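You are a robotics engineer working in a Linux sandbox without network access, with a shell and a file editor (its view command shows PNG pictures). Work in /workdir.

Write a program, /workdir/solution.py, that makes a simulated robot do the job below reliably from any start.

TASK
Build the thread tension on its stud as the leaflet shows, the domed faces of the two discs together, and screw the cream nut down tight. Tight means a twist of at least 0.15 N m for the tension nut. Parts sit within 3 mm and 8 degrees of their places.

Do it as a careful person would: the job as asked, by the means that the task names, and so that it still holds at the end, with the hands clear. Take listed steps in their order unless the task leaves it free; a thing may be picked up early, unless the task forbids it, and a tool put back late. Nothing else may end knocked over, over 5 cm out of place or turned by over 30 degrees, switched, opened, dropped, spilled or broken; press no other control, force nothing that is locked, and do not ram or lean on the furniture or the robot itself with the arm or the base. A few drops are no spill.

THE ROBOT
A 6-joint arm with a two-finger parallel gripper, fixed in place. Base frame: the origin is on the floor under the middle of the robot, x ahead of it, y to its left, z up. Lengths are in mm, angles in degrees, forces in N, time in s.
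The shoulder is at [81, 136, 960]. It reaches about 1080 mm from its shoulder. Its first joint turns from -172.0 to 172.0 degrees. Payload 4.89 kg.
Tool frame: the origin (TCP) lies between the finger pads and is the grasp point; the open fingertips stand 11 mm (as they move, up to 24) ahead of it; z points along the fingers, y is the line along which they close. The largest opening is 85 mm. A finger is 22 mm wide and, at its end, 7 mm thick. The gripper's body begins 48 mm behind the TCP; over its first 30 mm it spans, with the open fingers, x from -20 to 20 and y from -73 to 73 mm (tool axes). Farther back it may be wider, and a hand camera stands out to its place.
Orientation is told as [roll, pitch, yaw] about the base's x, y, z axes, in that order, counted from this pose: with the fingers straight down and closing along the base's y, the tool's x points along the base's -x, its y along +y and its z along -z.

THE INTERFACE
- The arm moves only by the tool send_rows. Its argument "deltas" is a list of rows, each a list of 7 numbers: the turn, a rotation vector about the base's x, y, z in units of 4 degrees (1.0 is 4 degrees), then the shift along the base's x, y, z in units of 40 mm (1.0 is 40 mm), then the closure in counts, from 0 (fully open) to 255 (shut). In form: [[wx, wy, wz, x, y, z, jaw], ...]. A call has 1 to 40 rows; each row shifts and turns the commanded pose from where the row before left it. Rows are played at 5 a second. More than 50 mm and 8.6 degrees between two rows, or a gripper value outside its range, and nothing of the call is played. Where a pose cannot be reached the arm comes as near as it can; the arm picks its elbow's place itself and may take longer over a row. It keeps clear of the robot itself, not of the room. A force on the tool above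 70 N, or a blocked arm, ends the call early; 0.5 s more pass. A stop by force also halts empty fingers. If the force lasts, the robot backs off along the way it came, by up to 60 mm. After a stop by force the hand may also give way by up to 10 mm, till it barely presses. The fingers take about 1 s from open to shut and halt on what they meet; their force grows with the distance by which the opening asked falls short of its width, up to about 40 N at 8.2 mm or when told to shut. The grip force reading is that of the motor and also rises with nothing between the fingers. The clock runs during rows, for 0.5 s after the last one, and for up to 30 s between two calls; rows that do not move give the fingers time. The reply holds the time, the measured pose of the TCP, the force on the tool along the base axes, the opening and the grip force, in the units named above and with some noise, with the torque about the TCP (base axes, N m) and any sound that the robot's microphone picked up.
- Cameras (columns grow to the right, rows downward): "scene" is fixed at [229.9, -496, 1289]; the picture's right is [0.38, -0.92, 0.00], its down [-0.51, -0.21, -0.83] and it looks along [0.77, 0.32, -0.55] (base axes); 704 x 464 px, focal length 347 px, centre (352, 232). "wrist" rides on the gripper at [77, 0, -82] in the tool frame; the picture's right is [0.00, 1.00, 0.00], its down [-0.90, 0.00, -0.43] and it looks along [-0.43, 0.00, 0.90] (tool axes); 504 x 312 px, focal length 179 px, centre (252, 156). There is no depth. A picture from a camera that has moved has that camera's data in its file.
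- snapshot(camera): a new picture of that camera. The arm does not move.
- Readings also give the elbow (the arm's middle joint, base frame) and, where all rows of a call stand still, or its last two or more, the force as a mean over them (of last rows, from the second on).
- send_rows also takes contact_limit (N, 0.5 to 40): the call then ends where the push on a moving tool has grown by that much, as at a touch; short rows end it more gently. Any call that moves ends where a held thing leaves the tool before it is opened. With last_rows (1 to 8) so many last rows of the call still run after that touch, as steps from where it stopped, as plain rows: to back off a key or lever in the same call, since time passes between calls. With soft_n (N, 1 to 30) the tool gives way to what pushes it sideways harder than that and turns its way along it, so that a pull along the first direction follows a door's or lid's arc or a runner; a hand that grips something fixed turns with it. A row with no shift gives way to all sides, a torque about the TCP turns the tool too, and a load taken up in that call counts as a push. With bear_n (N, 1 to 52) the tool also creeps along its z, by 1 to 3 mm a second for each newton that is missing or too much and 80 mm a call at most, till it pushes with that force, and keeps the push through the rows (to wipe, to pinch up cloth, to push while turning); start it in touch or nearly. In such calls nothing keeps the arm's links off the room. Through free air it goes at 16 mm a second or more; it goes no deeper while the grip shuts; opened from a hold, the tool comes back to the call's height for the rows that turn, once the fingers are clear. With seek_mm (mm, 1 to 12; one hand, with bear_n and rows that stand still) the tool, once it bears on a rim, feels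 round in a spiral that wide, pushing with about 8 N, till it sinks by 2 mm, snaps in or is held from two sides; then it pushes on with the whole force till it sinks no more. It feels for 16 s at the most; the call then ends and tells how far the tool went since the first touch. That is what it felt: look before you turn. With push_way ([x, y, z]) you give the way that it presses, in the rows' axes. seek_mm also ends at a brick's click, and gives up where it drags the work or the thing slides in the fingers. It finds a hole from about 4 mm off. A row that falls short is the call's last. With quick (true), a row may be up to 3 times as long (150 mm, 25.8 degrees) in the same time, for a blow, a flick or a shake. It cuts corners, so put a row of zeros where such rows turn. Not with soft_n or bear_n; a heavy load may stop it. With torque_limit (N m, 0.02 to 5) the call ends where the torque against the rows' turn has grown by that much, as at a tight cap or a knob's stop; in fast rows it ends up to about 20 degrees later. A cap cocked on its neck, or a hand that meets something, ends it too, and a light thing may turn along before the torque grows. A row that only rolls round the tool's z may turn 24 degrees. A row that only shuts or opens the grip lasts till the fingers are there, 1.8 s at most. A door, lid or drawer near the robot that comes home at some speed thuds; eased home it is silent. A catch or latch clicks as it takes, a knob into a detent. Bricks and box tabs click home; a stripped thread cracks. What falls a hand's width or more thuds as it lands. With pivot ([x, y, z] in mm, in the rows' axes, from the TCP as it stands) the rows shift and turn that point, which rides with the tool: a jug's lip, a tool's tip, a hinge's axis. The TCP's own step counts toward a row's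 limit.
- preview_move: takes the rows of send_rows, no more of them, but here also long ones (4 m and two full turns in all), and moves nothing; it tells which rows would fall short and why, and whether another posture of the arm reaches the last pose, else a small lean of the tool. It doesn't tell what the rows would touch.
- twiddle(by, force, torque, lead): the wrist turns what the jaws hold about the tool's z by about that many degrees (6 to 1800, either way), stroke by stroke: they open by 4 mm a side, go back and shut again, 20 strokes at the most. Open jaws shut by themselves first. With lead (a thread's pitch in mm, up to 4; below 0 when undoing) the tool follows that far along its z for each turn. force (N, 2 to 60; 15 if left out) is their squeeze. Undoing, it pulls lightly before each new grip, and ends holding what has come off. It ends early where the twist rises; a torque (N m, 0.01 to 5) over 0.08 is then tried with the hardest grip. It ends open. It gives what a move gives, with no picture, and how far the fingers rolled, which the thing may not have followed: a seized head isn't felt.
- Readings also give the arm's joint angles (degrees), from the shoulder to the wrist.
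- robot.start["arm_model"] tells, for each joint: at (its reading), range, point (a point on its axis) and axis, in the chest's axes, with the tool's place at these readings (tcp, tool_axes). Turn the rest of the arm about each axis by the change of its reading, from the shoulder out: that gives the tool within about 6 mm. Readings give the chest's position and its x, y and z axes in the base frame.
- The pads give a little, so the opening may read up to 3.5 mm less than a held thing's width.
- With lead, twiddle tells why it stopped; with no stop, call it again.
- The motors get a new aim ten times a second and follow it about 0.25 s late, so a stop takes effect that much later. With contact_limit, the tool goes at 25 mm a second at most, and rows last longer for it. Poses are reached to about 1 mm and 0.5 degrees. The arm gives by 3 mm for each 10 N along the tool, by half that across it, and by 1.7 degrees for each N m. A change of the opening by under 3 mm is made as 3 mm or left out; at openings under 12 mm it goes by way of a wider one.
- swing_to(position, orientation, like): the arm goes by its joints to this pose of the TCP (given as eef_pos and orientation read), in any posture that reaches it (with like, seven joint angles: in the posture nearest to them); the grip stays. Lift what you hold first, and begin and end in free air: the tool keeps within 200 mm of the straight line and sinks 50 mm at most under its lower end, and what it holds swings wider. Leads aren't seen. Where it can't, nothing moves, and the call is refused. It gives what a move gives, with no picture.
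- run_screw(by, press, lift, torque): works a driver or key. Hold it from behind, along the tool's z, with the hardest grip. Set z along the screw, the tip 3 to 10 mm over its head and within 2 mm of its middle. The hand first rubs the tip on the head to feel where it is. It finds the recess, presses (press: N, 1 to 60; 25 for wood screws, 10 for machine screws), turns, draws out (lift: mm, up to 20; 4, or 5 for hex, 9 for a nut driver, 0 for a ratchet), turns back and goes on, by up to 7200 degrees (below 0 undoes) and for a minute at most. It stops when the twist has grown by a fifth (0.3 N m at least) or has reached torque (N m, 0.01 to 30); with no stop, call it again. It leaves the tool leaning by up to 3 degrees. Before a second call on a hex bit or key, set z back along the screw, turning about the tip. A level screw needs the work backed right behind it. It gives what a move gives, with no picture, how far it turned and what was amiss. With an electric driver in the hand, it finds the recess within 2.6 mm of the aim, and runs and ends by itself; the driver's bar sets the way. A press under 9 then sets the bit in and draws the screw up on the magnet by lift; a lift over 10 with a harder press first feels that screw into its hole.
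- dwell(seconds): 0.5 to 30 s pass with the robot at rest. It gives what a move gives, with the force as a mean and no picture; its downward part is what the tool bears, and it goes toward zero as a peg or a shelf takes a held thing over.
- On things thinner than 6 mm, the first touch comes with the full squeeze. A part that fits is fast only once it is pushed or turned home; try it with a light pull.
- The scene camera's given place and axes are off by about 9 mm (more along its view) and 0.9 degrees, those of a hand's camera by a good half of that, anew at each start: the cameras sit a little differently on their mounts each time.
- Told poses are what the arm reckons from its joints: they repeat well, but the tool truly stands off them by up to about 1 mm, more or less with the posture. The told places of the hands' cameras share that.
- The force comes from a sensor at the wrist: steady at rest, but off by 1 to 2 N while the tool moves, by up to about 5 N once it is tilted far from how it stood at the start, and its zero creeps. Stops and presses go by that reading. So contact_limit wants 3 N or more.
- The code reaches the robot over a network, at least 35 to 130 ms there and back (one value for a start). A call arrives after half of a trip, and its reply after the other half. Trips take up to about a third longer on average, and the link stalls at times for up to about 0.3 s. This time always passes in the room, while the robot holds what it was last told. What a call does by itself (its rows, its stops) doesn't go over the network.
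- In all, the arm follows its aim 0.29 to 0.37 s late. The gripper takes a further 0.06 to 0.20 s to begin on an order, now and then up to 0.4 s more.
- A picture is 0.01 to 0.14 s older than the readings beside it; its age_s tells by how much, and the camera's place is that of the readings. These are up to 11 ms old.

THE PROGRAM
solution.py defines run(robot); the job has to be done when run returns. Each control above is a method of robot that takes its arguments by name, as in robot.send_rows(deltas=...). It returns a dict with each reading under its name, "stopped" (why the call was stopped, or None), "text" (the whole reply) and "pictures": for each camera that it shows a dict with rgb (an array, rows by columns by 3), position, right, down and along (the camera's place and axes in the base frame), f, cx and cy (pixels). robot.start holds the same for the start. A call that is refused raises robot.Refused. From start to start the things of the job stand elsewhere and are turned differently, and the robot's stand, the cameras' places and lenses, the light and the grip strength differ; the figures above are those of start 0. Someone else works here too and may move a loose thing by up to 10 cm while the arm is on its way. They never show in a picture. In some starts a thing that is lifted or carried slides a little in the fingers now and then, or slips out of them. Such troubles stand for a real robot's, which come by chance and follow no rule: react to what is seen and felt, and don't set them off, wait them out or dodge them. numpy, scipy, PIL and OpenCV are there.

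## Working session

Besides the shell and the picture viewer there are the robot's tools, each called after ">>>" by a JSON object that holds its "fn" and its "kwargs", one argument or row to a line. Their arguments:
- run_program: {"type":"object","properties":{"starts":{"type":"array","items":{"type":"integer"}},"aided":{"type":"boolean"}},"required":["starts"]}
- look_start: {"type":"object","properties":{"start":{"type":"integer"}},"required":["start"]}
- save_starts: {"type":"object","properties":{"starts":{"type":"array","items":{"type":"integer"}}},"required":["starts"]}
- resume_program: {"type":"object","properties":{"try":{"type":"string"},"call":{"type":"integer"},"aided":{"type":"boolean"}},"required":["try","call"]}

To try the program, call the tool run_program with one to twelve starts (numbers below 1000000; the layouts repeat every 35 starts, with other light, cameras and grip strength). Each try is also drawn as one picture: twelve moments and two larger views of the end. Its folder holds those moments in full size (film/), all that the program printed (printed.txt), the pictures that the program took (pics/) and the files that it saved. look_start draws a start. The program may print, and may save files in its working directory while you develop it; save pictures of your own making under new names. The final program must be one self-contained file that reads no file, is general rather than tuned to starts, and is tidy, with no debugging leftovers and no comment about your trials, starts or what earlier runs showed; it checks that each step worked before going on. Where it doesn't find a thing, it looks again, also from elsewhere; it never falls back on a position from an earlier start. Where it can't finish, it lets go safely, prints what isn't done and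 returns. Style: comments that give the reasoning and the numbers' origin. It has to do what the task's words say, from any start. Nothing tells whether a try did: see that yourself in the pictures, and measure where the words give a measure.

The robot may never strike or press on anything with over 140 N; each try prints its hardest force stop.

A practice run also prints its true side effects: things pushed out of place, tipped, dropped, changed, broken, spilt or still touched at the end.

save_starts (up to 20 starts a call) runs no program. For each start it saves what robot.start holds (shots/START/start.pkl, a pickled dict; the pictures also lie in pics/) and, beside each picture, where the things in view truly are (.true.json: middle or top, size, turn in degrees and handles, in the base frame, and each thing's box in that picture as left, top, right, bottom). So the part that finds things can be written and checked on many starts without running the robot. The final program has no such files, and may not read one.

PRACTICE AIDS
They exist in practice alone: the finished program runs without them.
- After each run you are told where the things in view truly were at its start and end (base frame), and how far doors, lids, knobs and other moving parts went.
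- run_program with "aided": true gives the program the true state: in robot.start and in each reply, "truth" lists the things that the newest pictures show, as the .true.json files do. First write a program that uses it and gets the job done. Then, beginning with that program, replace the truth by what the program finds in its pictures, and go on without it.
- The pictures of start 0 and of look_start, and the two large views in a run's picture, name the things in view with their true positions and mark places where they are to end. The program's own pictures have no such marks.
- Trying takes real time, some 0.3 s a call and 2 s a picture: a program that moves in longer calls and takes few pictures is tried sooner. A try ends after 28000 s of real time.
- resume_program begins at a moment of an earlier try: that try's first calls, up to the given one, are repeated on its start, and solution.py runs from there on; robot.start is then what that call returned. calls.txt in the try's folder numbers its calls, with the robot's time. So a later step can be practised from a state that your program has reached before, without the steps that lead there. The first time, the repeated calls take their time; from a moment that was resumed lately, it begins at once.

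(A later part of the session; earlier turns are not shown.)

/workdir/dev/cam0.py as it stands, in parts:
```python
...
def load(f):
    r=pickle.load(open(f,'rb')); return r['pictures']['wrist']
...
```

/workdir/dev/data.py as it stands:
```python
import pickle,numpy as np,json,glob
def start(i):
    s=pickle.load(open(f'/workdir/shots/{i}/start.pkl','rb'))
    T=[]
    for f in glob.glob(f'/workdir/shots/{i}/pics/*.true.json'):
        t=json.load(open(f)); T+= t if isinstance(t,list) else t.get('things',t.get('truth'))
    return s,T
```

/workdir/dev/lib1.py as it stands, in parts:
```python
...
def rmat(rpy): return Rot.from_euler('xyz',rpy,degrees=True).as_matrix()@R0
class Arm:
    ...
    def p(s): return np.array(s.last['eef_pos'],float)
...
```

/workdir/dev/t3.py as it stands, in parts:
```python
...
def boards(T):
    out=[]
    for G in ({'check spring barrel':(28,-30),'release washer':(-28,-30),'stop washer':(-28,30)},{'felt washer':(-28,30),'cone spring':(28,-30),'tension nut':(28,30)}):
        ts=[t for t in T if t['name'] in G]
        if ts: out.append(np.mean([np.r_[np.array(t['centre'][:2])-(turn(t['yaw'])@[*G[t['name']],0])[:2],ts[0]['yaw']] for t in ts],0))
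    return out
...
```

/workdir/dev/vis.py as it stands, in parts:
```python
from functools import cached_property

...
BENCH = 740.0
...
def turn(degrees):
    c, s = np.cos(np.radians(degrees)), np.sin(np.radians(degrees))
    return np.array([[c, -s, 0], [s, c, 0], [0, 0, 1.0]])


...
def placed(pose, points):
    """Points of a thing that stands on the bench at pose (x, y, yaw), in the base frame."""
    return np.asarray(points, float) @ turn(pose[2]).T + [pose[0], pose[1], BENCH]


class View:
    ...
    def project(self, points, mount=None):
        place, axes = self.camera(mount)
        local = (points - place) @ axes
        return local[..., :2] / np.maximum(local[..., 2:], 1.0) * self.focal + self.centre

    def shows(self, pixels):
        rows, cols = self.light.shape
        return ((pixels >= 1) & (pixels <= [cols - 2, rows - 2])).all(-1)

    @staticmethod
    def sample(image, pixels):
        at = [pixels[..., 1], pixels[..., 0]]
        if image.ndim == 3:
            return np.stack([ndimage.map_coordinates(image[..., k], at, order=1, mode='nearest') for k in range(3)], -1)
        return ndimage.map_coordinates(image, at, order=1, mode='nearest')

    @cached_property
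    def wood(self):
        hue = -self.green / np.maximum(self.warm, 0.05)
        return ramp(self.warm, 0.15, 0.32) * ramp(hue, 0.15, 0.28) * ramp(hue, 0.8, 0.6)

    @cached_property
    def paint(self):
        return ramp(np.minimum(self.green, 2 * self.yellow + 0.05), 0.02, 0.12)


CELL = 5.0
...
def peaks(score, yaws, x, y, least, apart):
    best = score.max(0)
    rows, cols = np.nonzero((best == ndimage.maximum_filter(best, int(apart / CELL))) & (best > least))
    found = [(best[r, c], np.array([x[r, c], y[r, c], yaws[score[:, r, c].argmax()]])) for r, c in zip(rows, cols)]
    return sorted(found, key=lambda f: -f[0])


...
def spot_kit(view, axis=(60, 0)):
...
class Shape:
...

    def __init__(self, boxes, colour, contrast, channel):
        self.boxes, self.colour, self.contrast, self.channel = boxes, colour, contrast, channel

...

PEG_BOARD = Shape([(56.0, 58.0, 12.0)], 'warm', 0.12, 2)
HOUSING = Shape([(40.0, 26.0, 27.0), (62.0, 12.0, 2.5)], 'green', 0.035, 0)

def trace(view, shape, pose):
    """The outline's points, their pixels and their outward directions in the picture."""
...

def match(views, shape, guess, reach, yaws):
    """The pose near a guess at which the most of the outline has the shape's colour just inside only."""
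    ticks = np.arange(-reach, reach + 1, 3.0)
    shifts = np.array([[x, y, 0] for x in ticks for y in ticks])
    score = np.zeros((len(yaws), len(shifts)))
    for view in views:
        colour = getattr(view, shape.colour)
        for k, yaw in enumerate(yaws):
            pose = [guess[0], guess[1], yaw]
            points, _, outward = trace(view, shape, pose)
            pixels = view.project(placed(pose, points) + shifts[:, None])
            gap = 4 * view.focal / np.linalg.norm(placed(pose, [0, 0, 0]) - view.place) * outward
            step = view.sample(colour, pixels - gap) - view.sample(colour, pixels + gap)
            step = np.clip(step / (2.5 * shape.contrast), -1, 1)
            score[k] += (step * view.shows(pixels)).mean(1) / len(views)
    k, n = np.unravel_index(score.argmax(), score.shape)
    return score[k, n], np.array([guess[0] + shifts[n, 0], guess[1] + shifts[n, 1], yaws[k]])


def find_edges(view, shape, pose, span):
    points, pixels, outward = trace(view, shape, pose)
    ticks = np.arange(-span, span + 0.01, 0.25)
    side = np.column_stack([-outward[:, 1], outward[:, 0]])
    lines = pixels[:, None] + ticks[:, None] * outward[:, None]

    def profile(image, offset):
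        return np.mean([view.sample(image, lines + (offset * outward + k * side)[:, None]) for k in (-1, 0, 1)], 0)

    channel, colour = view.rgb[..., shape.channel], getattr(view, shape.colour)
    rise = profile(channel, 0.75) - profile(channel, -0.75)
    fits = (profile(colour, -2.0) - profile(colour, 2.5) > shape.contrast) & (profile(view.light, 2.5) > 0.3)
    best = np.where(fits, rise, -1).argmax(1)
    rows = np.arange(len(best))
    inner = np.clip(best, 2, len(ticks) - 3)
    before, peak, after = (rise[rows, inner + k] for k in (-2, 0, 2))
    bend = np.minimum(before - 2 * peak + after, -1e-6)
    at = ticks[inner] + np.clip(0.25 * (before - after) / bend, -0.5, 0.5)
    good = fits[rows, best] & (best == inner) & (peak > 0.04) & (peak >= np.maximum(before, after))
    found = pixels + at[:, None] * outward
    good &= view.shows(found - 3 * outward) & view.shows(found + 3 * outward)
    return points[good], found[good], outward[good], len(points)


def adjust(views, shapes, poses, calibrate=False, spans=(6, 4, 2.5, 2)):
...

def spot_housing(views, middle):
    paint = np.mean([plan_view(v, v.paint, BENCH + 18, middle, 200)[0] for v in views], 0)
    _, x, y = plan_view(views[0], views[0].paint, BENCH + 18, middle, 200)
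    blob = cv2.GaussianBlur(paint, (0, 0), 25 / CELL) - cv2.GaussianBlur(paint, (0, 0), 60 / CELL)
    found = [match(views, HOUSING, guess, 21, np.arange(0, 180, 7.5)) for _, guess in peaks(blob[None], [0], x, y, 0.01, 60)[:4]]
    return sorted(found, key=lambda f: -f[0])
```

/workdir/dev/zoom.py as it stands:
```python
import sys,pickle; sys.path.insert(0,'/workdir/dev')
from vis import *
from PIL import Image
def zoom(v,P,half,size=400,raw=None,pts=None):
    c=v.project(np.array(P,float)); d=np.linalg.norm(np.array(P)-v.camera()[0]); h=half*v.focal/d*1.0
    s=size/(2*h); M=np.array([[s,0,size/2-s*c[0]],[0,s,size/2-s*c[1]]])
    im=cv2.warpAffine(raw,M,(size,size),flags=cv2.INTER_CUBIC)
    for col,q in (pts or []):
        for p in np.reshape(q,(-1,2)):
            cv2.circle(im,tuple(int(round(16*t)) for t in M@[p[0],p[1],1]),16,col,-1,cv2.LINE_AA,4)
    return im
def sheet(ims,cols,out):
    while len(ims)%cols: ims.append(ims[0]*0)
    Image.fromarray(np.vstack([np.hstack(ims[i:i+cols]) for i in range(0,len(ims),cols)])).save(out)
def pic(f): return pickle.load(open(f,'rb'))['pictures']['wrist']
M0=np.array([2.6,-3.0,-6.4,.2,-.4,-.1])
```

```bash
cd /workdir && python3 - <<'E'
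s=open('dev/vis.py').read()
a=s.index("    @staticmethod\n    def sample"); b=s.index("    @cached_property\n    def wood")
s=s[:a]+'''    @staticmethod
    def sample(image, pixels):
        grid = np.clip(pixels, -9999, 9999).astype(np.float32).reshape(len(pixels), -1, 2)
        values = cv2.remap(image, grid, None, cv2.INTER_LINEAR, borderMode=cv2.BORDER_REPLICATE)
        return values.reshape(pixels.shape[:-1] + image.shape[2:])

'''+s[b:]
s=s.replace("    found = pixels + at[:, None] * outward\n","    found = pixels + (at[:, None] - shape.halo) * outward\n")
s=s.replace("contrast, channel):\n        self.boxes, self.colour, self.contrast, self.channel = boxes, colour, contrast, channel","contrast, channel, halo):\n        self.boxes, self.colour, self.contrast, self.channel, self.halo = boxes, colour, contrast, channel, halo")
s=s.replace("0.12, 2)","0.12, 2, 0.25)").replace("0.035, 0)","0.035, 0, -0.1)")
s=s.replace("channel, colour = view.rgb[..., shape.channel], getattr","channel, colour = view.rgb[..., shape.channel].copy(), getattr")
a=s.index("def match("); b=s.index("def find_edges")
s=s[:a]+'''def match(views, shape, guess, reach, yaws, cell=3.0):
    """Poses near a guess, best first, by how much of the outline has the shape's colour on its inside."""
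    ticks = np.arange(-reach, reach + 1, cell)
    x, y = np.meshgrid(ticks, ticks)
    shifts = np.dstack([x, y, 0 * x]).reshape(-1, 1, 3)
    score = np.zeros((len(yaws), x.size))
    for view in views:
        colour = getattr(view, shape.colour)
        for k, yaw in enumerate(yaws):
            pose = [guess[0], guess[1], yaw]
            points, _, outward = trace(view, shape, pose)
            pixels = view.project(placed(pose, points) + shifts)
            gap = 4 * view.focal / np.linalg.norm(placed(pose, [0, 0, 0]) - view.place) * outward
            step = view.sample(colour, pixels - gap) - view.sample(colour, pixels + gap)
            score[k] += (np.clip(step / (2.5 * shape.contrast), -1, 1) * view.shows(pixels)).mean(1) / len(views)
    return peaks(score.reshape(-1, *x.shape), yaws, x + guess[0], y + guess[1], 0.1, 40)


'''+s[b:]
s=s.replace("ndimage.maximum_filter(best, int(apart / CELL))","ndimage.maximum_filter(best, int(apart / (x[0, 1] - x[0, 0])))")
a=s.index("def spot_housing")
s=s[:a]+'''def spot_housing(views, middle):
    best = (0, None)
    for _, guess in match(views, HOUSING, middle, 150, np.arange(0, 180, 10.0), 5.0)[:4]:
        poses, share = adjust(views, [HOUSING], [guess], spans=(6, 4, 2.5))
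        if share.mean() > best[0]:
            best = (share.mean(), poses[0])
    return best
'''
open('dev/vis.py','w').write(s)
E
cat > dev/t6.py <<'E'
import sys,time; sys.path.insert(0,'dev')
from zoom import *; from t3 import boards
np.set_printoptions(precision=2,suppress=True,linewidth=200)
PARTS=[('barrel',0,28,-30,22,12),('felt',1,-28,30,28,4),('dome',0,28,30,28,4),('cup',1,-28,-30,28,4),('release',0,-28,-30,21,4),('spring',1,28,-30,14,8),('stop',0,-28,30,18,4),('nut',1,28,30,25,12),('wood',0,0,0,20,-12)]
F={p[0]:[] for p in PARTS}
for i in range(12):
    R=[pickle.load(open(f'runs/012_start{i}/v{k}.pkl','rb')) for k in range(5)]
    T=[t for r in R for t in r['truth']]; B=boards(T)
    V=[View(r['pictures']['wrist']) for r in R][1:]
    t=time.time()
    poses,share=adjust(V,[PEG_BOARD]*2,B,True,(8,6,4,2.5,2))
    H=spot_housing(V[:2],(B[0]+B[1])/2)
    print(i,H,poses[0]-B[0],poses[1]-B[1],round(time.time()-t,1))
    for v,sh in zip(V,share):
      for n,b,u,w,d,h in PARTS:
        if sh[b]<0.8: continue
        a=np.radians(np.arange(0,360,20)); ring=np.c_[u+.33*d*np.cos(a),w+.33*d*np.sin(a),0*a+24+h]
        px=v.project(placed(poses[b],ring))
        F[n].append([np.median(v.sample(m,px)) for m in (v.green,v.yellow,np.log(v.light+.06))])
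for n in F: f=np.array(F[n]); print(n.ljust(8),len(f),*[np.percentile(f[:,k],[0,10,50,90,100]) for k in range(3)])
E
python3 dev/t6.py
```

```text
0 (np.float64(0.8260504201680672), array([ 719.4 , -487.84,   -0.31])) [0.39 0.44 0.15] [-0.24 -0.66 -0.32] 1.2
1 (np.float64(0.7468487394957983), array([ 719.7 , -487.45,   -0.37])) [ 0.79  1.03 -0.56] [ 0.14 -0.3  -0.64] 1.1
2 (np.float64(0.8121848739495798), array([387.24, 720.18,  89.92])) [-0.7   0.17 -0.01] [-0.73 -0.01  0.45] 1.1
3 (np.float64(0.8058202154101077), array([ 720.32, -487.91,   -0.21])) [0.25 0.45 0.39] [ 0.75 -0.35  0.32] 1.2
4 (np.float64(0.8052446102819237), array([ 671.13, -538.25,   -0.25])) [ 1.53  0.18 -0.2 ] [ 1.37 -0.8  -0.44] 1.2
5 (np.float64(0.8779317697228145), array([388.62, 670.27,  89.58])) [ 0.16  0.45 -0.09] [ 0.95  0.74 -0.7 ] 1.2
6 (np.float64(0.8897058823529411), array([438.91, 719.75,  89.32])) [-0.84  0.27 -0.43] [ 1.93  0.5  -0.09] 1.1
7 (np.float64(0.8282608695652174), array([ 719.16, -488.42,   -0.59])) [-0.66  1.26 -0.81] [-0.59 -0.78 -0.86] 1.1
8 (np.float64(0.805383022774327), array([387.04, 669.36,  89.43])) [-1.44  0.48 -0.13] [ 0.83  0.06 -0.25] 1.1
9 (np.float64(0.8086580086580086), array([ 719.68, -438.59,   -0.39])) [ 0.26  0.28 -0.42] [ 0.1  -1.15  0.17] 1.1
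10 (np.float64(0.7884697357203752), array([ 669.1 , -488.89,   -1.04])) [ 1.25  0.82 -1.23] [ 0.09 -4.19 -0.58] 1.1
11 (np.float64(0.855072463768116), array([389.02, 667.99,  89.42])) [ 0.36 -1.56 -0.11] [ 1.83 -1.91 -0.15] 1.1
barrel   21 [-0.04 -0.03 -0.02  0.    0.01] [-0.07 -0.05 -0.02 -0.    0.01] [-1.5  -1.42 -1.12 -0.95 -0.92]
felt     40 [-0.92 -0.85 -0.74 -0.58 -0.44] [-0.02  0.01  0.04  0.06  0.08] [-0.48 -0.44 -0.34 -0.21 -0.04]
dome     21 [-0.03 -0.03 -0.01  0.01  0.02] [-0.03 -0.02  0.    0.02  0.02] [-0.45 -0.25 -0.    0.07  0.13]
cup      40 [-0.03 -0.02 -0.01 -0.    0.01] [-0.06 -0.02 -0.    0.01  0.03] [-0.67 -0.24 -0.03  0.24  0.42]
release  21 [-0.27 -0.26 -0.24 -0.18 -0.01] [0.13 0.76 0.86 0.95 0.97] [-0.64 -0.61 -0.24  0.13  0.28]
spring   40 [-0.06 -0.05 -0.04 -0.02 -0.01] [-0.02 -0.    0.01  0.03  0.04] [-0.38 -0.2  -0.1   0.03  0.11]
stop     21 [0.11 0.13 0.16 0.23 0.25] [-0.48 -0.47 -0.43 -0.36 -0.35] [-0.84 -0.68 -0.49 -0.26 -0.22]
nut      40 [-0.07 -0.07 -0.05  0.    0.05] [0.01 0.13 0.18 0.19 0.2 ] [0.18 0.24 0.31 0.39 0.44]
wood     21 [-0.23 -0.22 -0.2  -0.19 -0.17] [0.23 0.24 0.27 0.3  0.32] [-0.61 -0.5  -0.36 -0.24 -0.16]
```

```bash
cd /workdir && python3 - <<'E'
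import sys; sys.path.insert(0,'dev')
from data import *; from lib1 import rmat
np.set_printoptions(precision=2,suppress=True,linewidth=200)
for i in range(0,35,2):
    s,T=start(i); p=s['pictures']['wrist']; R=rmat(s['orientation'])
    print(i,R.T@(np.array(p['position'])-s['eef_pos']),R.T@p['along'],R.T@p['right'],p['f'],p['cx'],p['cy'],p['rgb'].shape, s['gripper_width'])
print(p.keys())
E
grep -n "twiddle\|stopped" runs/007_start0/printed.txt | head; cat runs/011_start0/calls.txt | head -5
```

```text
0 [ 77.4  -0.2 -81.4] [-0.43  0.    0.9 ] [0. 1. 0.] 178.7 252.0 156.0 (312, 504, 3) 85.1
2 [ 77.2   0.  -81.4] [-0.43 -0.    0.9 ] [-0.  1.  0.] 178.7 252.0 156.0 (312, 504, 3) 85.3
4 [ 76.6   -0.14 -81.3 ] [-0.43  0.    0.9 ] [ 0.  1. -0.] 178.7 252.0 156.0 (312, 504, 3) 85.1
6 [ 76.7   0.  -81.5] [-0.43 -0.    0.9 ] [-0.  1.  0.] 178.7 252.0 156.0 (312, 504, 3) 85.2
8 [ 77.3  -0.2 -81.4] [-0.43 -0.    0.9 ] [-0.  1.  0.] 178.7 252.0 156.0 (312, 504, 3) 85.2
10 [ 77.    -0.27 -81.4 ] [-0.43 -0.    0.9 ] [-0.  1.  0.] 178.7 252.0 156.0 (312, 504, 3) 85.3
12 [ 77.06   0.6  -81.43] [-0.43 -0.    0.9 ] [-0.  1.  0.] 178.7 252.0 156.0 (312, 504, 3) 85.2
14 [ 77.3   0.  -81.5] [-0.43  0.    0.9 ] [ 0.  1. -0.] 178.7 252.0 156.0 (312, 504, 3) 85.1
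16 [ 76.56  -0.5  -81.73] [-0.43  0.    0.9 ] [ 0.  1. -0.] 178.7 252.0 156.0 (312, 504, 3) 85.2
18 [ 76.76   0.6  -81.13] [-0.43 -0.    0.9 ] [0. 1. 0.] 178.7 252.0 156.0 (312, 504, 3) 85.1
20 [ 76.6    0.23 -81.7 ] [-0.43 -0.    0.9 ] [0. 1. 0.] 178.7 252.0 156.0 (312, 504, 3) 85.1
22 [ 76.7   0.4 -81.4] [-0.43 -0.    0.9 ] [0. 1. 0.] 178.7 252.0 156.0 (312, 504, 3) 85.2
24 [ 77.1    0.16 -81.6 ] [-0.43  0.    0.9 ] [0. 1. 0.] 178.7 252.0 156.0 (312, 504, 3) 85.2
26 [ 77.08  -0.13 -81.23] [-0.43 -0.    0.9 ] [-0.  1.  0.] 178.7 252.0 156.0 (312, 504, 3) 85.2
28 [ 77.1   0.2 -81.3] [-0.43 -0.    0.9 ] [0. 1. 0.] 178.7 252.0 156.0 (312, 504, 3) 85.2
30 [ 77.3   0.6 -81.3] [-0.43  0.    0.9 ] [ 0.  1. -0.] 178.7 252.0 156.0 (312, 504, 3) 85.1
32 [ 77.1   0.5 -81.3] [-0.43 -0.    0.9 ] [-0.  1.  0.] 178.7 252.0 156.0 (312, 504, 3) 85.3
34 [ 77.1    0.13 -81.5 ] [-0.43 -0.    0.9 ] [0. 1. 0.] 178.7 252.0 156.0 (312, 504, 3) 85.2
dict_keys(['position', 'right', 'down', 'along', 'f', 'cx', 'cy', 'age_s', 'rgb'])
47:stopped: the twist at the wrist rose to the torque asked for
63:stopped: the twist at the wrist rose to the torque asked for
1 3.3 s send_rows
2 5.0 s send_rows
3 7.2 s send_rows
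4 8.3 s send_rows
5 10.4 s send_rows
```

```bash
cd /workdir && python3 - <<'E'
import pickle
for f in ('runs/012_start10/v1.pkl','runs/012_start10/v4.pkl'):
    r=pickle.load(open(f,'rb')); p=r['pictures']['wrist']
    print({k:v for k,v in p.items() if k!='rgb'}); print({k:v for k,v in r.items() if k not in('pictures','truth','arm')}); print({k:v for k,v in r['arm'].items() if k!='truth'})
E
sed -n 40,66p runs/007_start0/printed.txt | cut -c1-220
```

```text
{'position': array([ 608.9, -350.4, 1081.2]), 'right': array([ 0.5375,  0.8433, -0.0042]), 'down': array([ 0.7614, -0.4831,  0.4323]), 'along': array([ 0.3625, -0.2355, -0.9018]), 'f': 178.7, 'cx': 252.0, 'cy': 156.0, 'age_s': 0.024}
{'stopped': None, 'text': 'taken', 'taken': ''}
{'stopped': None, 'text': "time: 8.8\neef_pos: [674.2, -391.5, 1000.2]\norientation: [-0.2, -0.1, -32.5]\nforce: [0.5, -0.5, 0.3]\nmean force: [0.94, -0.7, 0.27]\nmoment: [0.08, 0.08, -0.02]\ngripper_width: 85.3\ngrip_force: 0.0\njoint angles: [-43.1, 32.9, 0.0, 68.2, 101.2, 90.1, -10.6]\nelbow: [233.0, -151.8, 1317.0]\njoints allow a turn about the tool's z of: [180.0, -160.0]\nchest position: [-0.1, -0.1, 960.0]\nchest axes: [[1.0, 0.0, 0.0], [0.0, 1.0, 0.0], [0.0, 0.0, 1.0]]", 'time': 8.8, 'eef_pos': [674.2, -391.5, 1000.2], 'orientation': [-0.2, -0.1, -32.5], 'force': [0.5, -0.5, 0.3], 'mean force': [0.94, -0.7, 0.27], 'moment': [0.08, 0.08, -0.02], 'gripper_width': 85.3, 'grip_force': 0.0, 'joint angles': [-43.1, 32.9, 0.0, 68.2, 101.2, 90.1, -10.6], 'elbow': [233.0, -151.8, 1317.0], "joints allow a turn about the tool's z of": [180.0, -160.0], 'chest position': [-0.1, -0.1, 960.0], 'chest axes': [[1.0, 0.0, 0.0], [0.0, 1.0, 0.0], [0.0, 0.0, 1.0]]}
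{'position': array([ 651.6, -465.9,  987.8]), 'right': array([-0.8854, -0.465 ,  0.0031]), 'down': array([-0.4637,  0.8826, -0.0783]), 'along': array([ 0.0336, -0.0707, -0.9969]), 'f': 178.7, 'cx': 252.0, 'cy': 156.0, 'age_s': 0.032}
{'stopped': None, 'text': 'taken', 'taken': ''}
{'stopped': None, 'text': "time: 20.3\neef_pos: [639.5, -442.5, 879.2]\norientation: [0.1, 29.9, 117.8]\nforce: [0.5, -1.5, 0.0]\nmean force: [0.66, -1.2, 0.15]\nmoment: [0.14, 0.13, 0.1]\ngripper_width: 40.0\ngrip_force: 0.1\njoint angles: [-45.1, 33.9, 0.0, 100.0, 162.7, 98.6, -165.0]\nelbow: [232.2, -163.1, 1313.0]\njoints allow a turn about the tool's z of: [340.0, -10.0]\nchest position: [-0.1, -0.1, 960.0]\nchest axes: [[1.0, 0.0, 0.0], [0.0, 1.0, 0.0], [0.0, 0.0, 1.0]]", 'time': 20.3, 'eef_pos': [639.5, -442.5, 879.2], 'orientation': [0.1, 29.9, 117.8], 'force': [0.5, -1.5, 0.0], 'mean force': [0.66, -1.2, 0.15], 'moment': [0.14, 0.13, 0.1], 'gripper_width': 40.0, 'grip_force': 0.1, 'joint angles': [-45.1, 33.9, 0.0, 100.0, 162.7, 98.6, -165.0], 'elbow': [232.2, -163.1, 1313.0], "joints allow a turn about the tool's z of": [340.0, -10.0], 'chest position': [-0.1, -0.1, 960.0], 'chest axes': [[1.0, 0.0, 0.0], [0.0, 1.0, 0.0], [0.0, 0.0, 1.0]]}
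grip_force: 0.1
joint angles: [-46.2, 52.2, 0.0, 59.2, 113.2, 88.9, -6.0]
elbow: [297.1, -237.9, 1220.2]
chest position: [-0.1, 0.0, 960.0]
chest axes: [[1.0, 0.0, 0.0], [0.0, 1.0, 0.0], [0.0, 0.0, 1.0]]
fingers rolled: 521.0
strokes: 6
stopped: the twist at the wrist rose to the torque asked for
[('check spring barrel', [720.0, -488.0, 777.0], -173.0, 0), ('felt washer', [720.0, -488.0, 785.0], -155.0, 0), ('tension disc', [720.0, -488.0, 789.0], 173.0, 180), ('release washer', [720.0, -488.0, 793.0], -172.0, 0)
time: 395.0
eef_pos: [719.4, -487.9, 838.7]
orientation: [0.9, -2.0, -48.7]
force: [0.0, 0.6, -0.6]
mean force: [-0.15, 0.59, -0.63]
moment: [-0.1, -0.01, 0.0]
gripper_width: 36.8
grip_force: 0.1
joint angles: [-46.1, 52.2, 0.0, 59.3, 113.5, 89.2, 2.5]
elbow: [297.9, -237.1, 1221.1]
chest position: [-0.1, 0.0, 960.0]
chest axes: [[1.0, 0.0, 0.0], [0.0, 1.0, 0.0], [0.0, 0.0, 1.0]]
fingers rolled: 0.0
strokes: 2
stopped: the twist at the wrist rose to the torque asked for
[('check spring barrel', [720.0, -488.0, 777.0], -173.0, 0), ('felt washer', [720.0, -488.0, 785.0], -155.0, 0), ('tension disc', [720.0, -488.0, 789.0], 173.0, 180), ('release washer', [720.0, -488.0, 793.0], -172.0, 0)
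```

```bash
cd /workdir && cat > dev/arm.py <<'E'


def rotation(yaw, pitch, roll=0.0):
    """The tool's axes, as columns, for an orientation as the robot tells it."""
    return Rotation.from_euler('xyz', [roll, pitch, yaw], degrees=True).as_matrix() @ np.diag([-1.0, 1, -1])


def turn_between(before, after):
    return np.degrees(Rotation.from_matrix(after @ before.T).as_rotvec())


def counts(opening):
    """The closure that gives an opening; the table was read off the empty gripper."""
    return float(np.interp(opening, [0, 24.8, 38.7, 52, 85], [255, 180, 140, 100, 0]))


SHUT = 255.0


class Arm:
    def __init__(self, robot):
        self.robot = robot
        self.reading = robot.start
        self.model = robot.start['arm_model']
        self.chest = np.array(robot.start['chest position'])
        self.pillar = (self.chest + self.model['point'][0])[:2]
        self.jaw = 0.0

    @property
    def place(self):
        return np.array(self.reading['eef_pos'], float)

    @property
    def axes(self):
        roll, pitch, yaw = self.reading['orientation']
        return rotation(yaw, pitch, roll)

    @property
    def pitch(self):
        return self.reading['orientation'][1]

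    @property
    def yaw(self):
        """The yaw, counted on past 180 degrees as the wrist winds up."""
        joints = self.reading['joint angles']
        wound = joints[0] - joints[-1]
        return wound + (self.reading['orientation'][2] - wound + 180) % 360 - 180

    @property
    def width(self):
        return self.reading['gripper_width']

    def bearing(self, point):
        return np.degrees(np.arctan2(point[1] - self.pillar[1], point[0] - self.pillar[0]))

    def send(self, rows, **limits):
        """Plays rows of (turn in degrees, shift in mm); false if something stopped them."""
        deltas = [[*map(float, np.divide(row, [4, 4, 4, 40, 40, 40])), self.jaw] for row in rows]
        for first in range(0, len(deltas), 40):
            self.reading = self.robot.send_rows(deltas=deltas[first:first + 40], **limits)
            if self.reading['stopped']:
                return False
        return True

    def move(self, place, yaw=None, pitch=None, step=40.0, rest=0, **limits):
        """Goes in a straight line. The yaw runs evenly, not the shortest way, which the wrist may not have."""
        shift = np.asarray(place, float) - self.place
        if yaw is None:
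            count = int(np.linalg.norm(shift) // step) + 1
            turns = np.zeros((count, 3))
        else:
            start, end = [self.yaw, self.pitch, self.reading['orientation'][0]], [yaw, pitch, 0]
            count = int(max(np.linalg.norm(shift) / step, np.linalg.norm(np.subtract(end, start)) / 8)) + 1
            axes = [rotation(*angles) for angles in np.linspace(start, end, count + 1)]
            turns = [turn_between(a, b) for a, b in zip(axes, axes[1:])]
        return self.send([np.r_[w, shift / count] for w in turns] + [np.zeros(6)] * rest, **limits)

    def settle(self, place):
        """Takes out what a move left over: the joints stick by about half a millimetre."""
        for _ in range(3):
            miss = place - self.place
            if np.hypot(*miss[:2]) < 0.5 and abs(miss[2]) < 0.8:
                break
            self.move(place, rest=1)

    def grip(self, jaw, rows=1):
        self.jaw = jaw
        self.send([np.zeros(6)] * rows)

    def slack(self, place, yaw, pitch):
        """How many degrees the joints would have to spare at a pose; below zero if it is out of reach."""
        model, goal = self.model, rotation(yaw, pitch)
        angles = np.array(model['at'], float)
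        angles[0] += self.bearing(place) - self.bearing(self.chest + model['tcp'])
        angles[-1] = angles[0] - yaw
        for _ in range(30):
            spin, shift, screws = np.eye(3), self.chest, []
            for axis, point, change in zip(model['axis'], model['point'], angles - model['at']):
                axis, point = spin @ axis, spin @ point + shift
                joint = Rotation.from_rotvec(np.radians(change) * axis).as_matrix()
                spin, shift = joint @ spin, joint @ (shift - point) + point
                screws.append((axis, point))
            tcp = spin @ model['tcp'] + shift
            miss = np.r_[place - tcp, 5 * turn_between(spin @ np.transpose(model['tool_axes']), goal)]
            if np.linalg.norm(miss) < 0.5:
                low, high = np.transpose(model['range'])
                spare = np.minimum(angles - low, high - angles)
                spare[3] -= 12
                return spare[high > low].min() - 4
            rates = np.array([np.r_[np.radians(np.cross(axis, tcp - point)), 5 * axis] for axis, point in screws]).T
            change = rates.T @ np.linalg.solve(rates @ rates.T + 0.05 * np.eye(6), miss)
            angles += change / max(1, abs(change).max() / 20)
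        return -1.0
E
cat > dev/t7.py <<'E'
import sys,time; sys.path.insert(0,'dev')
exec(open('dev/vis.py').read()+open('dev/arm.py').read())
from data import *; from t3 import boards
class Rb: pass
G=np.array([-2,0,18.])
for i in range(35):
    s,T=start(i); r=Rb(); r.start=s; a=Arm(r); B=boards(T)
    b=max(B,key=lambda b:np.hypot(b[0]-60,b[1]))
    P=max([placed(b,[u,v,26]) for u in(-28,28) for v in(-30,30)],key=lambda p:np.hypot(p[0]-60,p[1]))
    az=a.bearing(P); t=time.time()
    ok=[d for d in range(-190,191,6) if min(a.slack(P+[0,0,h]-rotation(az+d,30)@G,az+d,30) for h in(0,95))>0]
    pos=[d for d in ok if d>0]; neg=[d for d in ok if d<0]
    print(i,round(np.hypot(P[0]-60,P[1])),(min(pos),max(pos)) if pos else None,(min(neg),max(neg)) if neg else None,round(time.time()-t,1),end=' | ' if i%2==0 else '\n')
E
python3 dev/t7.py
```

```text
0 970 (128, 158) (-178, -124) 0.9 | 1 958 (122, 158) (-178, -118) 0.9
2 918 (104, 158) (-178, -100) 0.8 | 3 995 (140, 158) (-178, -142) 1.1
4 888 (86, 158) (-178, -88) 0.7 | 5 859 (74, 158) (-178, -82) 0.6
6 981 (134, 158) (-178, -130) 1.0 | 7 938 (110, 158) (-178, -112) 0.8
8 923 (104, 158) (-178, -106) 0.8 | 9 957 (122, 158) (-178, -118) 0.9
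10 936 (110, 158) (-178, -112) 0.8 | 11 904 (98, 158) (-178, -94) 0.8
12 936 (110, 158) (-178, -112) 0.9 | 13 809 (56, 158) (-178, -58) 0.5
14 917 (104, 158) (-178, -100) 0.8 | 15 915 (98, 158) (-178, -100) 0.8
16 902 (92, 158) (-178, -94) 0.7 | 17 849 (74, 158) (-178, -76) 0.6
18 941 (110, 158) (-178, -112) 0.8 | 19 924 (104, 158) (-178, -106) 0.8
20 938 (110, 158) (-178, -112) 0.8 | 21 854 (74, 158) (-178, -76) 0.6
22 960 (122, 158) (-178, -118) 0.9 | 23 940 (110, 158) (-178, -112) 0.8
24 931 (110, 158) (-178, -106) 0.8 | 25 940 (110, 158) (-178, -112) 0.8
26 848 (74, 158) (-178, -76) 0.6 | 27 888 (86, 158) (-178, -88) 0.7
28 972 (128, 158) (-178, -124) 0.9 | 29 953 (116, 158) (-178, -118) 0.9
30 936 (110, 158) (-178, -112) 0.8 | 31 900 (92, 158) (-178, -94) 0.7
32 890 (92, 158) (-178, -94) 0.7 | 33 937 (110, 158) (-178, -112) 0.8
34 857 (74, 158) (-178, -76) 0.6 | 
```

```bash
cd /workdir && cat > dev/task.py <<'E'


Part = namedtuple('Part', 'name board peg diameter height grip width sunk tint')
PARTS = [
    Part('check spring barrel', 0, (28, -30), 22, 12, 8, 20.8, 40, (0, 0, -1.1)),
    Part('felt washer', 1, (-28, 30), 28, 4, 2, 26.4, 50, (-0.74, 0.04, -0.35)),
    Part('lower tension disc', 0, (28, 30), 28, 4, 2, 26.4, 57, (0, 0, 0)),
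    Part('upper tension disc', 1, (-28, -30), 28, 4, 2, 26.4, 60, (0, 0, 0)),
    Part('release washer', 0, (-28, -30), 21, 4, 2, 20.0, 68, (-0.24, 0.86, -0.25)),
    Part('cone spring', 1, (28, -30), 20, 16, 3, 18.4, 68, (-0.04, 0, -0.1)),
    Part('stop washer', 0, (-28, 30), 18, 4, 2, 17.3, 81, (0.16, -0.43, -0.5)),
    Part('tension nut', 1, (28, 30), 25, 12, 7, 24.3, 86, (-0.05, 0.18, 0.3)),
]
PEG = 24.0
TIP = 86.0
GRASP = np.array([-2.0, 0, 18])
TILT = 30.0
CARRY = BENCH + 120
CAMERA = np.array([77.0, 0, -82])


class Trouble(Exception):
    pass


def tint_miss(view, part, centre):
    angles = np.radians(np.arange(0, 360, 20))
    ring = centre + 0.33 * part.diameter * np.column_stack([np.cos(angles), np.sin(angles), 0 * angles])
    pixels = view.project(ring + [0, 0, min(part.height, 10)])
    tint = [np.median(view.sample(image, pixels)) for image in (view.green, view.yellow, view.light)]
    tint[2] = np.log(tint[2] + 0.06)
    return np.linalg.norm(np.subtract(tint, part.tint) * [1, 1, 0.3])


def identify(views, pose, parts):
    options = []
    for board in {part.board for part in parts}:
        for quarter in range(4):
            turned = pose + [0, 0, 90 * quarter]
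            miss = np.mean([np.median([tint_miss(view, part, placed(turned, [*part.peg, PEG])) for view in views])
                            for part in parts if part.board == board])
            options.append((miss, board, turned))
    return min(options, key=lambda option: option[0])


class Job:
    def __init__(self, robot):
        self.robot = robot
        self.arm = Arm(robot)
        self.mount = np.zeros(6)
        self.boards = {}
        self.housing = None
        self.todo = list(PARTS)

    def snap(self, tag=''):
        return View(self.robot.snapshot(camera='wrist')['pictures']['wrist'], self.mount)

    def look_at(self, target, yaw, pitch, height):
        arm = self.arm
        axes = rotation(yaw, pitch)
        sight = axes @ [-0.3, 0, 0.95]
        eye = np.r_[target[:2], BENCH] + sight / sight[2] * (height + (axes @ CAMERA)[2])
        place = eye - axes @ CAMERA
        while arm.slack(place, yaw, pitch) < 0 and np.hypot(*(place[:2] - arm.pillar)) > 450:
            place[:2] -= 0.03 * (place[:2] - arm.pillar)
        arm.move(place, yaw, pitch, rest=2)
        return self.snap('look')

    def find_kit(self):
        arm = self.arm
        score, first, second = max((spot_kit(View(p), arm.pillar) for p in self.robot.start['pictures'].values()),
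                                   key=lambda found: found[0])
        bearings = [arm.bearing((first + second) / 2)] if score > 0.6 else []
        for bearing in bearings + [0, -50, -100, 50, 100]:
            start = arm.bearing(arm.place)
            for k in np.linspace(0, 1, int(abs(bearing - start) // 30) + 2):
                now = start + k * (bearing - start)
                arm.move(np.r_[arm.pillar, BENCH + 360] + turn(now) @ [480, 0, 0],
                         arm.yaw + k * (now - arm.yaw), -15 * k, rest=2 * (k == 1))
            score, first, second = spot_kit(self.snap('kit'), arm.pillar)
            if score > 1.0:
                yield sorted([first, second], key=lambda pose: np.linalg.norm(pose[:2] - arm.pillar))

    def survey(self):
        for near, far in self.find_kit():
            middle = (near + far) / 2
            bearing = self.arm.bearing(middle)
            views = [self.look_at(middle, bearing, 0, 260),
                     self.look_at((middle + far) / 2, bearing, -5, 170),
                     self.look_at((middle + near) / 2, bearing + 70, 10, 170),
                     self.look_at(middle, bearing + 110, 20, 200),
                     self.look_at((middle + far) / 2, bearing + 150, TILT, 170)]
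            found = [match(views, PEG_BOARD, guess, 30, np.arange(0, 90, 5.0)) for guess in (near, far)]
            if not all(found):
                continue
            poses, _ = adjust(views, [PEG_BOARD] * 2, [f[0][1] for f in found], True, (8, 5))
            named = {board: pose for _, board, pose in (identify(views, pose, PARTS) for pose in poses)}
            share, housing = spot_housing(views[:3], middle)
            if len(named) < 2 or share < 0.4:
                continue
            poses, share = adjust(views, [PEG_BOARD, PEG_BOARD, HOUSING], [named[0], named[1], housing], True)
            note('survey', poses, share.T, views[0].mount)
            self.boards, self.housing, self.mount = {0: poses[0], 1: poses[1]}, poses[2], views[0].mount
            return
        raise Trouble('the kit was not found')

    def clearance(self, place, yaw, pitch, opening):
        stud = [[0, 0, z, 14 if z < 80 else 4] for z in range(32, 90, 6)]
        rim = [[x, y, 27, 0] for x in range(-40, 41, 10) for y in (-26, -13, 0, 13, 26)]
        spots = np.array(stud + rim, float)
        local = (placed(self.housing, spots[:, :3]) - place) @ rotation(yaw, pitch)
        hand = [(11, opening / 2 + 9, -15, 24), (14, opening / 2 + 25, -48, -15),
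                (20, 40 + 0.39 * opening, -78, -48), (40, 40, -200, -78)]
        gaps = [np.linalg.norm(local - np.clip(local, [-x, -y, low], [x, y, high]), axis=1) for x, y, low, high in hand]
        return (np.min(gaps, 0) - spots[:, 3]).min()

    def choose_yaw(self, point, opening, flats=None):
        bearing = self.arm.bearing(point)
        yaws = bearing + np.arange(-180, 181, 10.0)
        options = [(40, yaw) for yaw in yaws]
        if flats is not None:
            options += [(0, yaw) for yaw in flats + 36.0 * np.arange(-16, 17) if abs(yaw - bearing) < 185]
        ranked = []
        for cost, yaw in options:
            place = point - rotation(yaw, TILT) @ GRASP
            tight = max(0, 10 - self.clearance(place, yaw, TILT, opening)) if opening else 0
            ranked.append((cost + abs(yaw - bearing - 150) / 2 + 20 * tight, yaw, place))
        for _, yaw, place in sorted(ranked, key=lambda r: r[0]):
            if all(self.arm.slack(place + [0, 0, up], yaw, TILT) > 0 for up in (0, 95)):
                return yaw
        raise Trouble('out of reach')

    def relocate(self, board):
        arm = self.arm
        parts = [part for part in self.todo if part.board == board]
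        arm.jaw = 0.0
        for height, side in ((200, 150), (260, 110), (260, 40)):
            before = self.boards[board]
            view = self.look_at(before, arm.bearing(before) + side, side / 5, height)
            for _, guess in match([view], PEG_BOARD, before, 140, np.arange(0, 90, 7.5), 5.0)[:3]:
                if np.linalg.norm((guess - self.boards[1 - board])[:2]) < 60:
                    continue
                poses, share = adjust([view], [PEG_BOARD], [guess])
                miss, _, pose = identify([view], poses[0], parts)
                poses, share = adjust([view], [PEG_BOARD], [pose], spans=(3, 2))
                note('relocate', poses, share, miss)
                if share.min() > 0.5 and miss < 0.3:
                    self.boards[board] = poses[0]
                    return
        raise Trouble('a peg board was not found again')

    def pick(self, part):
        arm = self.arm
        opening = part.diameter + 14
        for _ in range(4):
            point = placed(self.boards[part.board], [*part.peg, PEG + part.grip])
            yaw = self.choose_yaw(point, opening, self.boards[part.board][2])
            back = -rotation(yaw, TILT) @ GRASP
            arm.jaw = counts(opening)
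            arm.move(np.r_[point[:2], CARRY] + back, yaw, TILT)
            arm.move(point + back + [0, 0, 35], yaw, TILT, rest=2)
            view = self.snap('pre')
            poses, share = adjust([view], [PEG_BOARD], [self.boards[part.board]], spans=(5, 3, 2))
            point = placed(poses[0], [*part.peg, PEG + part.grip])
            miss = tint_miss(view, part, point - [0, 0, part.grip])
            note('pre', part.name, yaw - arm.bearing(point), poses[0] - self.boards[part.board], share, miss, point)
            if share.min() < 0.3 or miss > 0.45:
                arm.move(np.r_[arm.place[:2], CARRY + back[2]])
                self.relocate(part.board)
                continue
            self.boards[part.board] = poses[0]
            arm.move(point + back + [0, 0, 14])
            if arm.move(point + back, step=7, rest=1, contact_limit=6):
                arm.settle(point + back)
                arm.grip(SHUT, 4)
                hold = arm.axes.T @ (point - [0, 0, part.grip] - arm.place) - [0, 0, 2]
                show('grip')
                if abs(arm.width - part.width) < 2.5:
                    arm.move(arm.place + [0, 0, 12], step=3, contact_limit=15)
                    arm.move(np.r_[arm.place[:2], CARRY + back[2]])
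                    return hold
            show('no grip')
            arm.grip(counts(opening), 2)
            arm.move(np.r_[arm.place[:2], CARRY + back[2]])
        raise Trouble('no grip')

    def thread(self, part, hold):
        arm = self.arm
        tip = placed(self.housing, [0, 0, TIP])
        yaw = self.choose_yaw(tip, 0)
        back = -rotation(yaw, TILT) @ hold
        way = arm.place - tip - back
        arm.move(np.r_[tip[:2] + 55 * way[:2] / np.linalg.norm(way[:2]), CARRY] + back, yaw, TILT, rest=2)
        self.snap('side'); truth(part, hold)
        arm.move(np.r_[tip[:2], CARRY] + back)
        arm.move(tip + back + [0, 0, 8], yaw, TILT, rest=2)
        self.snap('over'); truth(part, hold)
        if abs(arm.width - part.width) > 3:
            raise Trouble('dropped')
        arm.move(tip + back + [0, 0, 3], step=5, rest=1, contact_limit=4)
        arm.settle(tip + back + [0, 0, 3])
        for reach in (3, 2, 2):
            arm.send([np.zeros(6)] * 10, bear_n=3, seek_mm=reach, push_way=[0, 0, -1])
            level = (arm.place - back)[2] - BENCH
            show('seek'); note('level', level, part.sunk, (arm.place - back - tip)[:2])
            if level < part.sunk:
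                break
        else:
            self.snap('fail'); truth(part, hold)
            raise Trouble('not on the stud')
        arm.grip(counts(part.diameter + 14), 2)
        arm.move(np.r_[arm.place[:2], CARRY + back[2]], step=20, rest=1)
        self.snap('after'); truth(part, hold)

    def tighten(self):
        arm = self.arm
        top = placed(self.housing, [0, 0, TIP + 17])
        yaw = arm.bearing(top) - 10
        arm.jaw = counts(40)
        arm.move(top + [0, 0, 45], yaw, 0)
        arm.move(top + [0, 0, 25], yaw, 0, rest=2)
        self.snap('nut')
        arm.move(top, step=8, rest=1, contact_limit=6)
        arm.settle(top)
        for _ in range(6):
            arm.reading = self.robot.twiddle(by=720, force=15, torque=0.22, lead=1.0)
            show('twiddle'); note(arm.reading['fingers rolled'])
            if arm.reading['stopped']:
                break
            arm.move(np.r_[top[:2], arm.place[2]], arm.yaw, 0, rest=1)
        arm.grip(counts(45), 2)
        arm.move(arm.place + [0, 0, 80], step=20, rest=1)
        self.snap('end')

    def work(self):
        self.survey()
        while self.todo:
            part = self.todo[0]
            self.thread(part, self.pick(part))
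            self.todo.pop(0)
        self.tighten()


def run(robot):
    job = Job(robot)
    try:
        job.work()
        print('Done.')
    except Trouble as trouble:
        print('Not finished:', trouble)
E
cat > dev/debug.py <<'E'


# ---- development only ----
import pickle
np.set_printoptions(precision=2, suppress=True, linewidth=250)
LOG = open('log.txt', 'w')
DBG = {'n': 0}
def note(*a):
    print(*[np.round(x, 2) if isinstance(x, (float, np.floating)) else (x.ravel() if isinstance(x, np.ndarray) else x) for x in a], file=LOG, flush=True)
def show(tag):
    l = DBG['job'].arm.reading
    note('  >', tag, l['time'], l['eef_pos'], l['orientation'], 'F', l.get('mean force', l['force']), 'w', l['gripper_width'], l['grip_force'], (l['stopped'] or '')[:150], l.get('sound', ''))
def truth(part, hold):
    arm = DBG['job'].arm
    c = arm.place + arm.axes @ hold + [0, 0, part.height / 2]
    T = [t for t in DBG.get('truth') or [] if t['name'] in part.name]
    if T:
        t = min(T, key=lambda t: np.linalg.norm(t['centre'] - c))
        note('  truth', DBG['tag'], t['centre'], 'tilt', t['tilt'], 'off(level frame)', turn(arm.yaw).T @ (t['centre'] - c), 'w', arm.width)
_init, _send = Job.__init__, Arm.send
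def init(self, robot):
    _init(self, robot); DBG['job'] = self
def snap(self, tag=''):
    r = self.robot.snapshot(camera='wrist')
    DBG['truth'] = r.get('truth'); DBG['n'] += 1; DBG['tag'] = '%02d_%s' % (DBG['n'], tag)
    r['arm'] = {k: v for k, v in self.arm.reading.items() if k not in ('pictures', 'truth')}
    r['job'] = dict(mount=self.mount, boards=dict(self.boards), housing=self.housing, done=8 - len(self.todo))
    pickle.dump(r, open(DBG['tag'] + '.pkl', 'wb'))
    return View(r['pictures']['wrist'], self.mount)
def send(self, rows, **k):
    ok = _send(self, rows, **k)
    if (not ok and 'seek_mm' not in k) or self.reading.get('sound'): show('STOP')
    return ok
Job.__init__, Job.snap, Arm.send = init, snap, send
E
sed -i 's/^from functools import cached_property/from collections import namedtuple\nfrom functools import cached_property/' dev/vis.py
cat > dev/build.sh <<'E'
cd /workdir && cat dev/vis.py dev/arm.py dev/task.py dev/debug.py > solution.py && python3 -c "import ast;ast.parse(open('solution.py').read())"
E
sh dev/build.sh
```

```text
(no output)
```

>>> {"fn": "run_program", "kwargs": {
  "starts": [1,3],
  "aided": true
}}

```text
start 1: the program ran to its end; ended at 40 s after 27 calls; force stops 0; side effects: none; picture: runs/013_start1/film.png
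truly, at the start (base frame, mm): check spring barrel middle [555.0, -395.0, 770.0], turned 170.0 degrees; felt washer middle [890.0, -477.0, 766.0], turned 162.0 degrees; tension disc middle [545.0, -454.0, 766.0], turned 170.0 degrees; tension disc middle [909.0, -420.0, 766.0], turned 162.0 degrees; release washer middle [610.0, -405.0, 766.0], turned 170.0 degrees; cone spring middle [856.0, -403.0, 772.0], turned 162.0 degrees; stop washer middle [600.0, -464.0, 766.0], turned 170.0 degrees; tension nut middle [837.0, -460.0, 770.0], turned 162.0 degrees; blue plug middle [235.0, -549.0, 747.0], turned 180.0 degrees; yellow plug middle [285.0, -557.0, 748.0], turned -180.0 degrees; yellow lead middle [340.0, -424.0, 743.0]
truly, at the end (base frame, mm): check spring barrel middle [672.0, -395.0, 746.0], turned 143.0 degrees; felt washer middle [890.0, -477.0, 766.0], turned 162.0 degrees; tension disc middle [545.0, -454.0, 766.0], turned 170.0 degrees; tension disc middle [909.0, -420.0, 766.0], turned 162.0 degrees; release washer middle [610.0, -405.0, 766.0], turned 170.0 degrees; cone spring middle [856.0, -403.0, 772.0], turned 162.0 degrees; stop washer middle [600.0, -464.0, 766.0], turned 170.0 degrees; tension nut middle [837.0, -460.0, 770.0], turned 162.0 degrees; peg board middle [578.0, -430.0, 754.0], turned 170.0 degrees; leaflet middle [772.0, -665.0, 873.0], turned -178.0 degrees; peg board middle [873.0, -440.0, 754.0], turned 162.0 degrees; thumb nut middle [1051.0, -448.0, 770.0], turned 180.0 degrees; yellow plug middle [395.0, -557.0, 748.0], turned 180.0 degrees; ram middle [1077.0, -538.0, 794.0], turned -180.0 degrees; return spring middle [1107.0, -448.0, 789.0], turned 180.0 degrees; yellow lead middle [340.0, -424.0, 743.0]
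Not finished: dropped

start 3: the program ran to its end; ended at 272 s after 169 calls; force stops 0; side effects: tension nut is still touched; picture: runs/013_start3/film.png
truly, at the start (base frame, mm): check spring barrel middle [509.0, -411.0, 770.0], turned -152.0 degrees; felt washer middle [948.0, -448.0, 766.0], turned -154.0 degrees; tension disc middle [537.0, -463.0, 766.0], turned -152.0 degrees; tension disc middle [922.0, -394.0, 766.0], turned -154.0 degrees; release washer middle [558.0, -384.0, 766.0], turned -152.0 degrees; cone spring middle [872.0, -419.0, 772.0], turned -154.0 degrees; stop washer middle [587.0, -437.0, 766.0], turned -152.0 degrees; tension nut middle [898.0, -473.0, 770.0], turned -154.0 degrees; peg board middle [548.0, -424.0, 754.0], turned -152.0 degrees
truly, at the end (base frame, mm): tension disc middle [720.0, -488.0, 793.0], turned -174.0 degrees; tension nut middle [720.0, -488.0, 831.0], turned -140.0 degrees; peg board middle [548.0, -424.0, 754.0], turned -152.0 degrees; leaflet middle [643.0, -694.0, 873.0], turned -180.0 degrees; peg board middle [910.0, -433.0, 754.0], turned -154.0 degrees; thumb nut middle [1051.0, -448.0, 770.0], turned 180.0 degrees; yellow plug middle [395.0, -557.0, 748.0], turned 180.0 degrees; ram middle [1077.0, -538.0, 794.0], turned -180.0 degrees; return spring middle [1107.0, -448.0, 789.0], turned 180.0 degrees; yellow lead middle [340.0, -424.0, 743.0]; edge fence middle [1100.0, -623.0, 753.0], turned 180.0 degrees; peg board middle [1135.0, -448.0, 754.0], turned -180.0 degrees; pin rack middle [1135.0, -538.0, 758.0], turned -180.0 degrees
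Not finished: not on the stud
```

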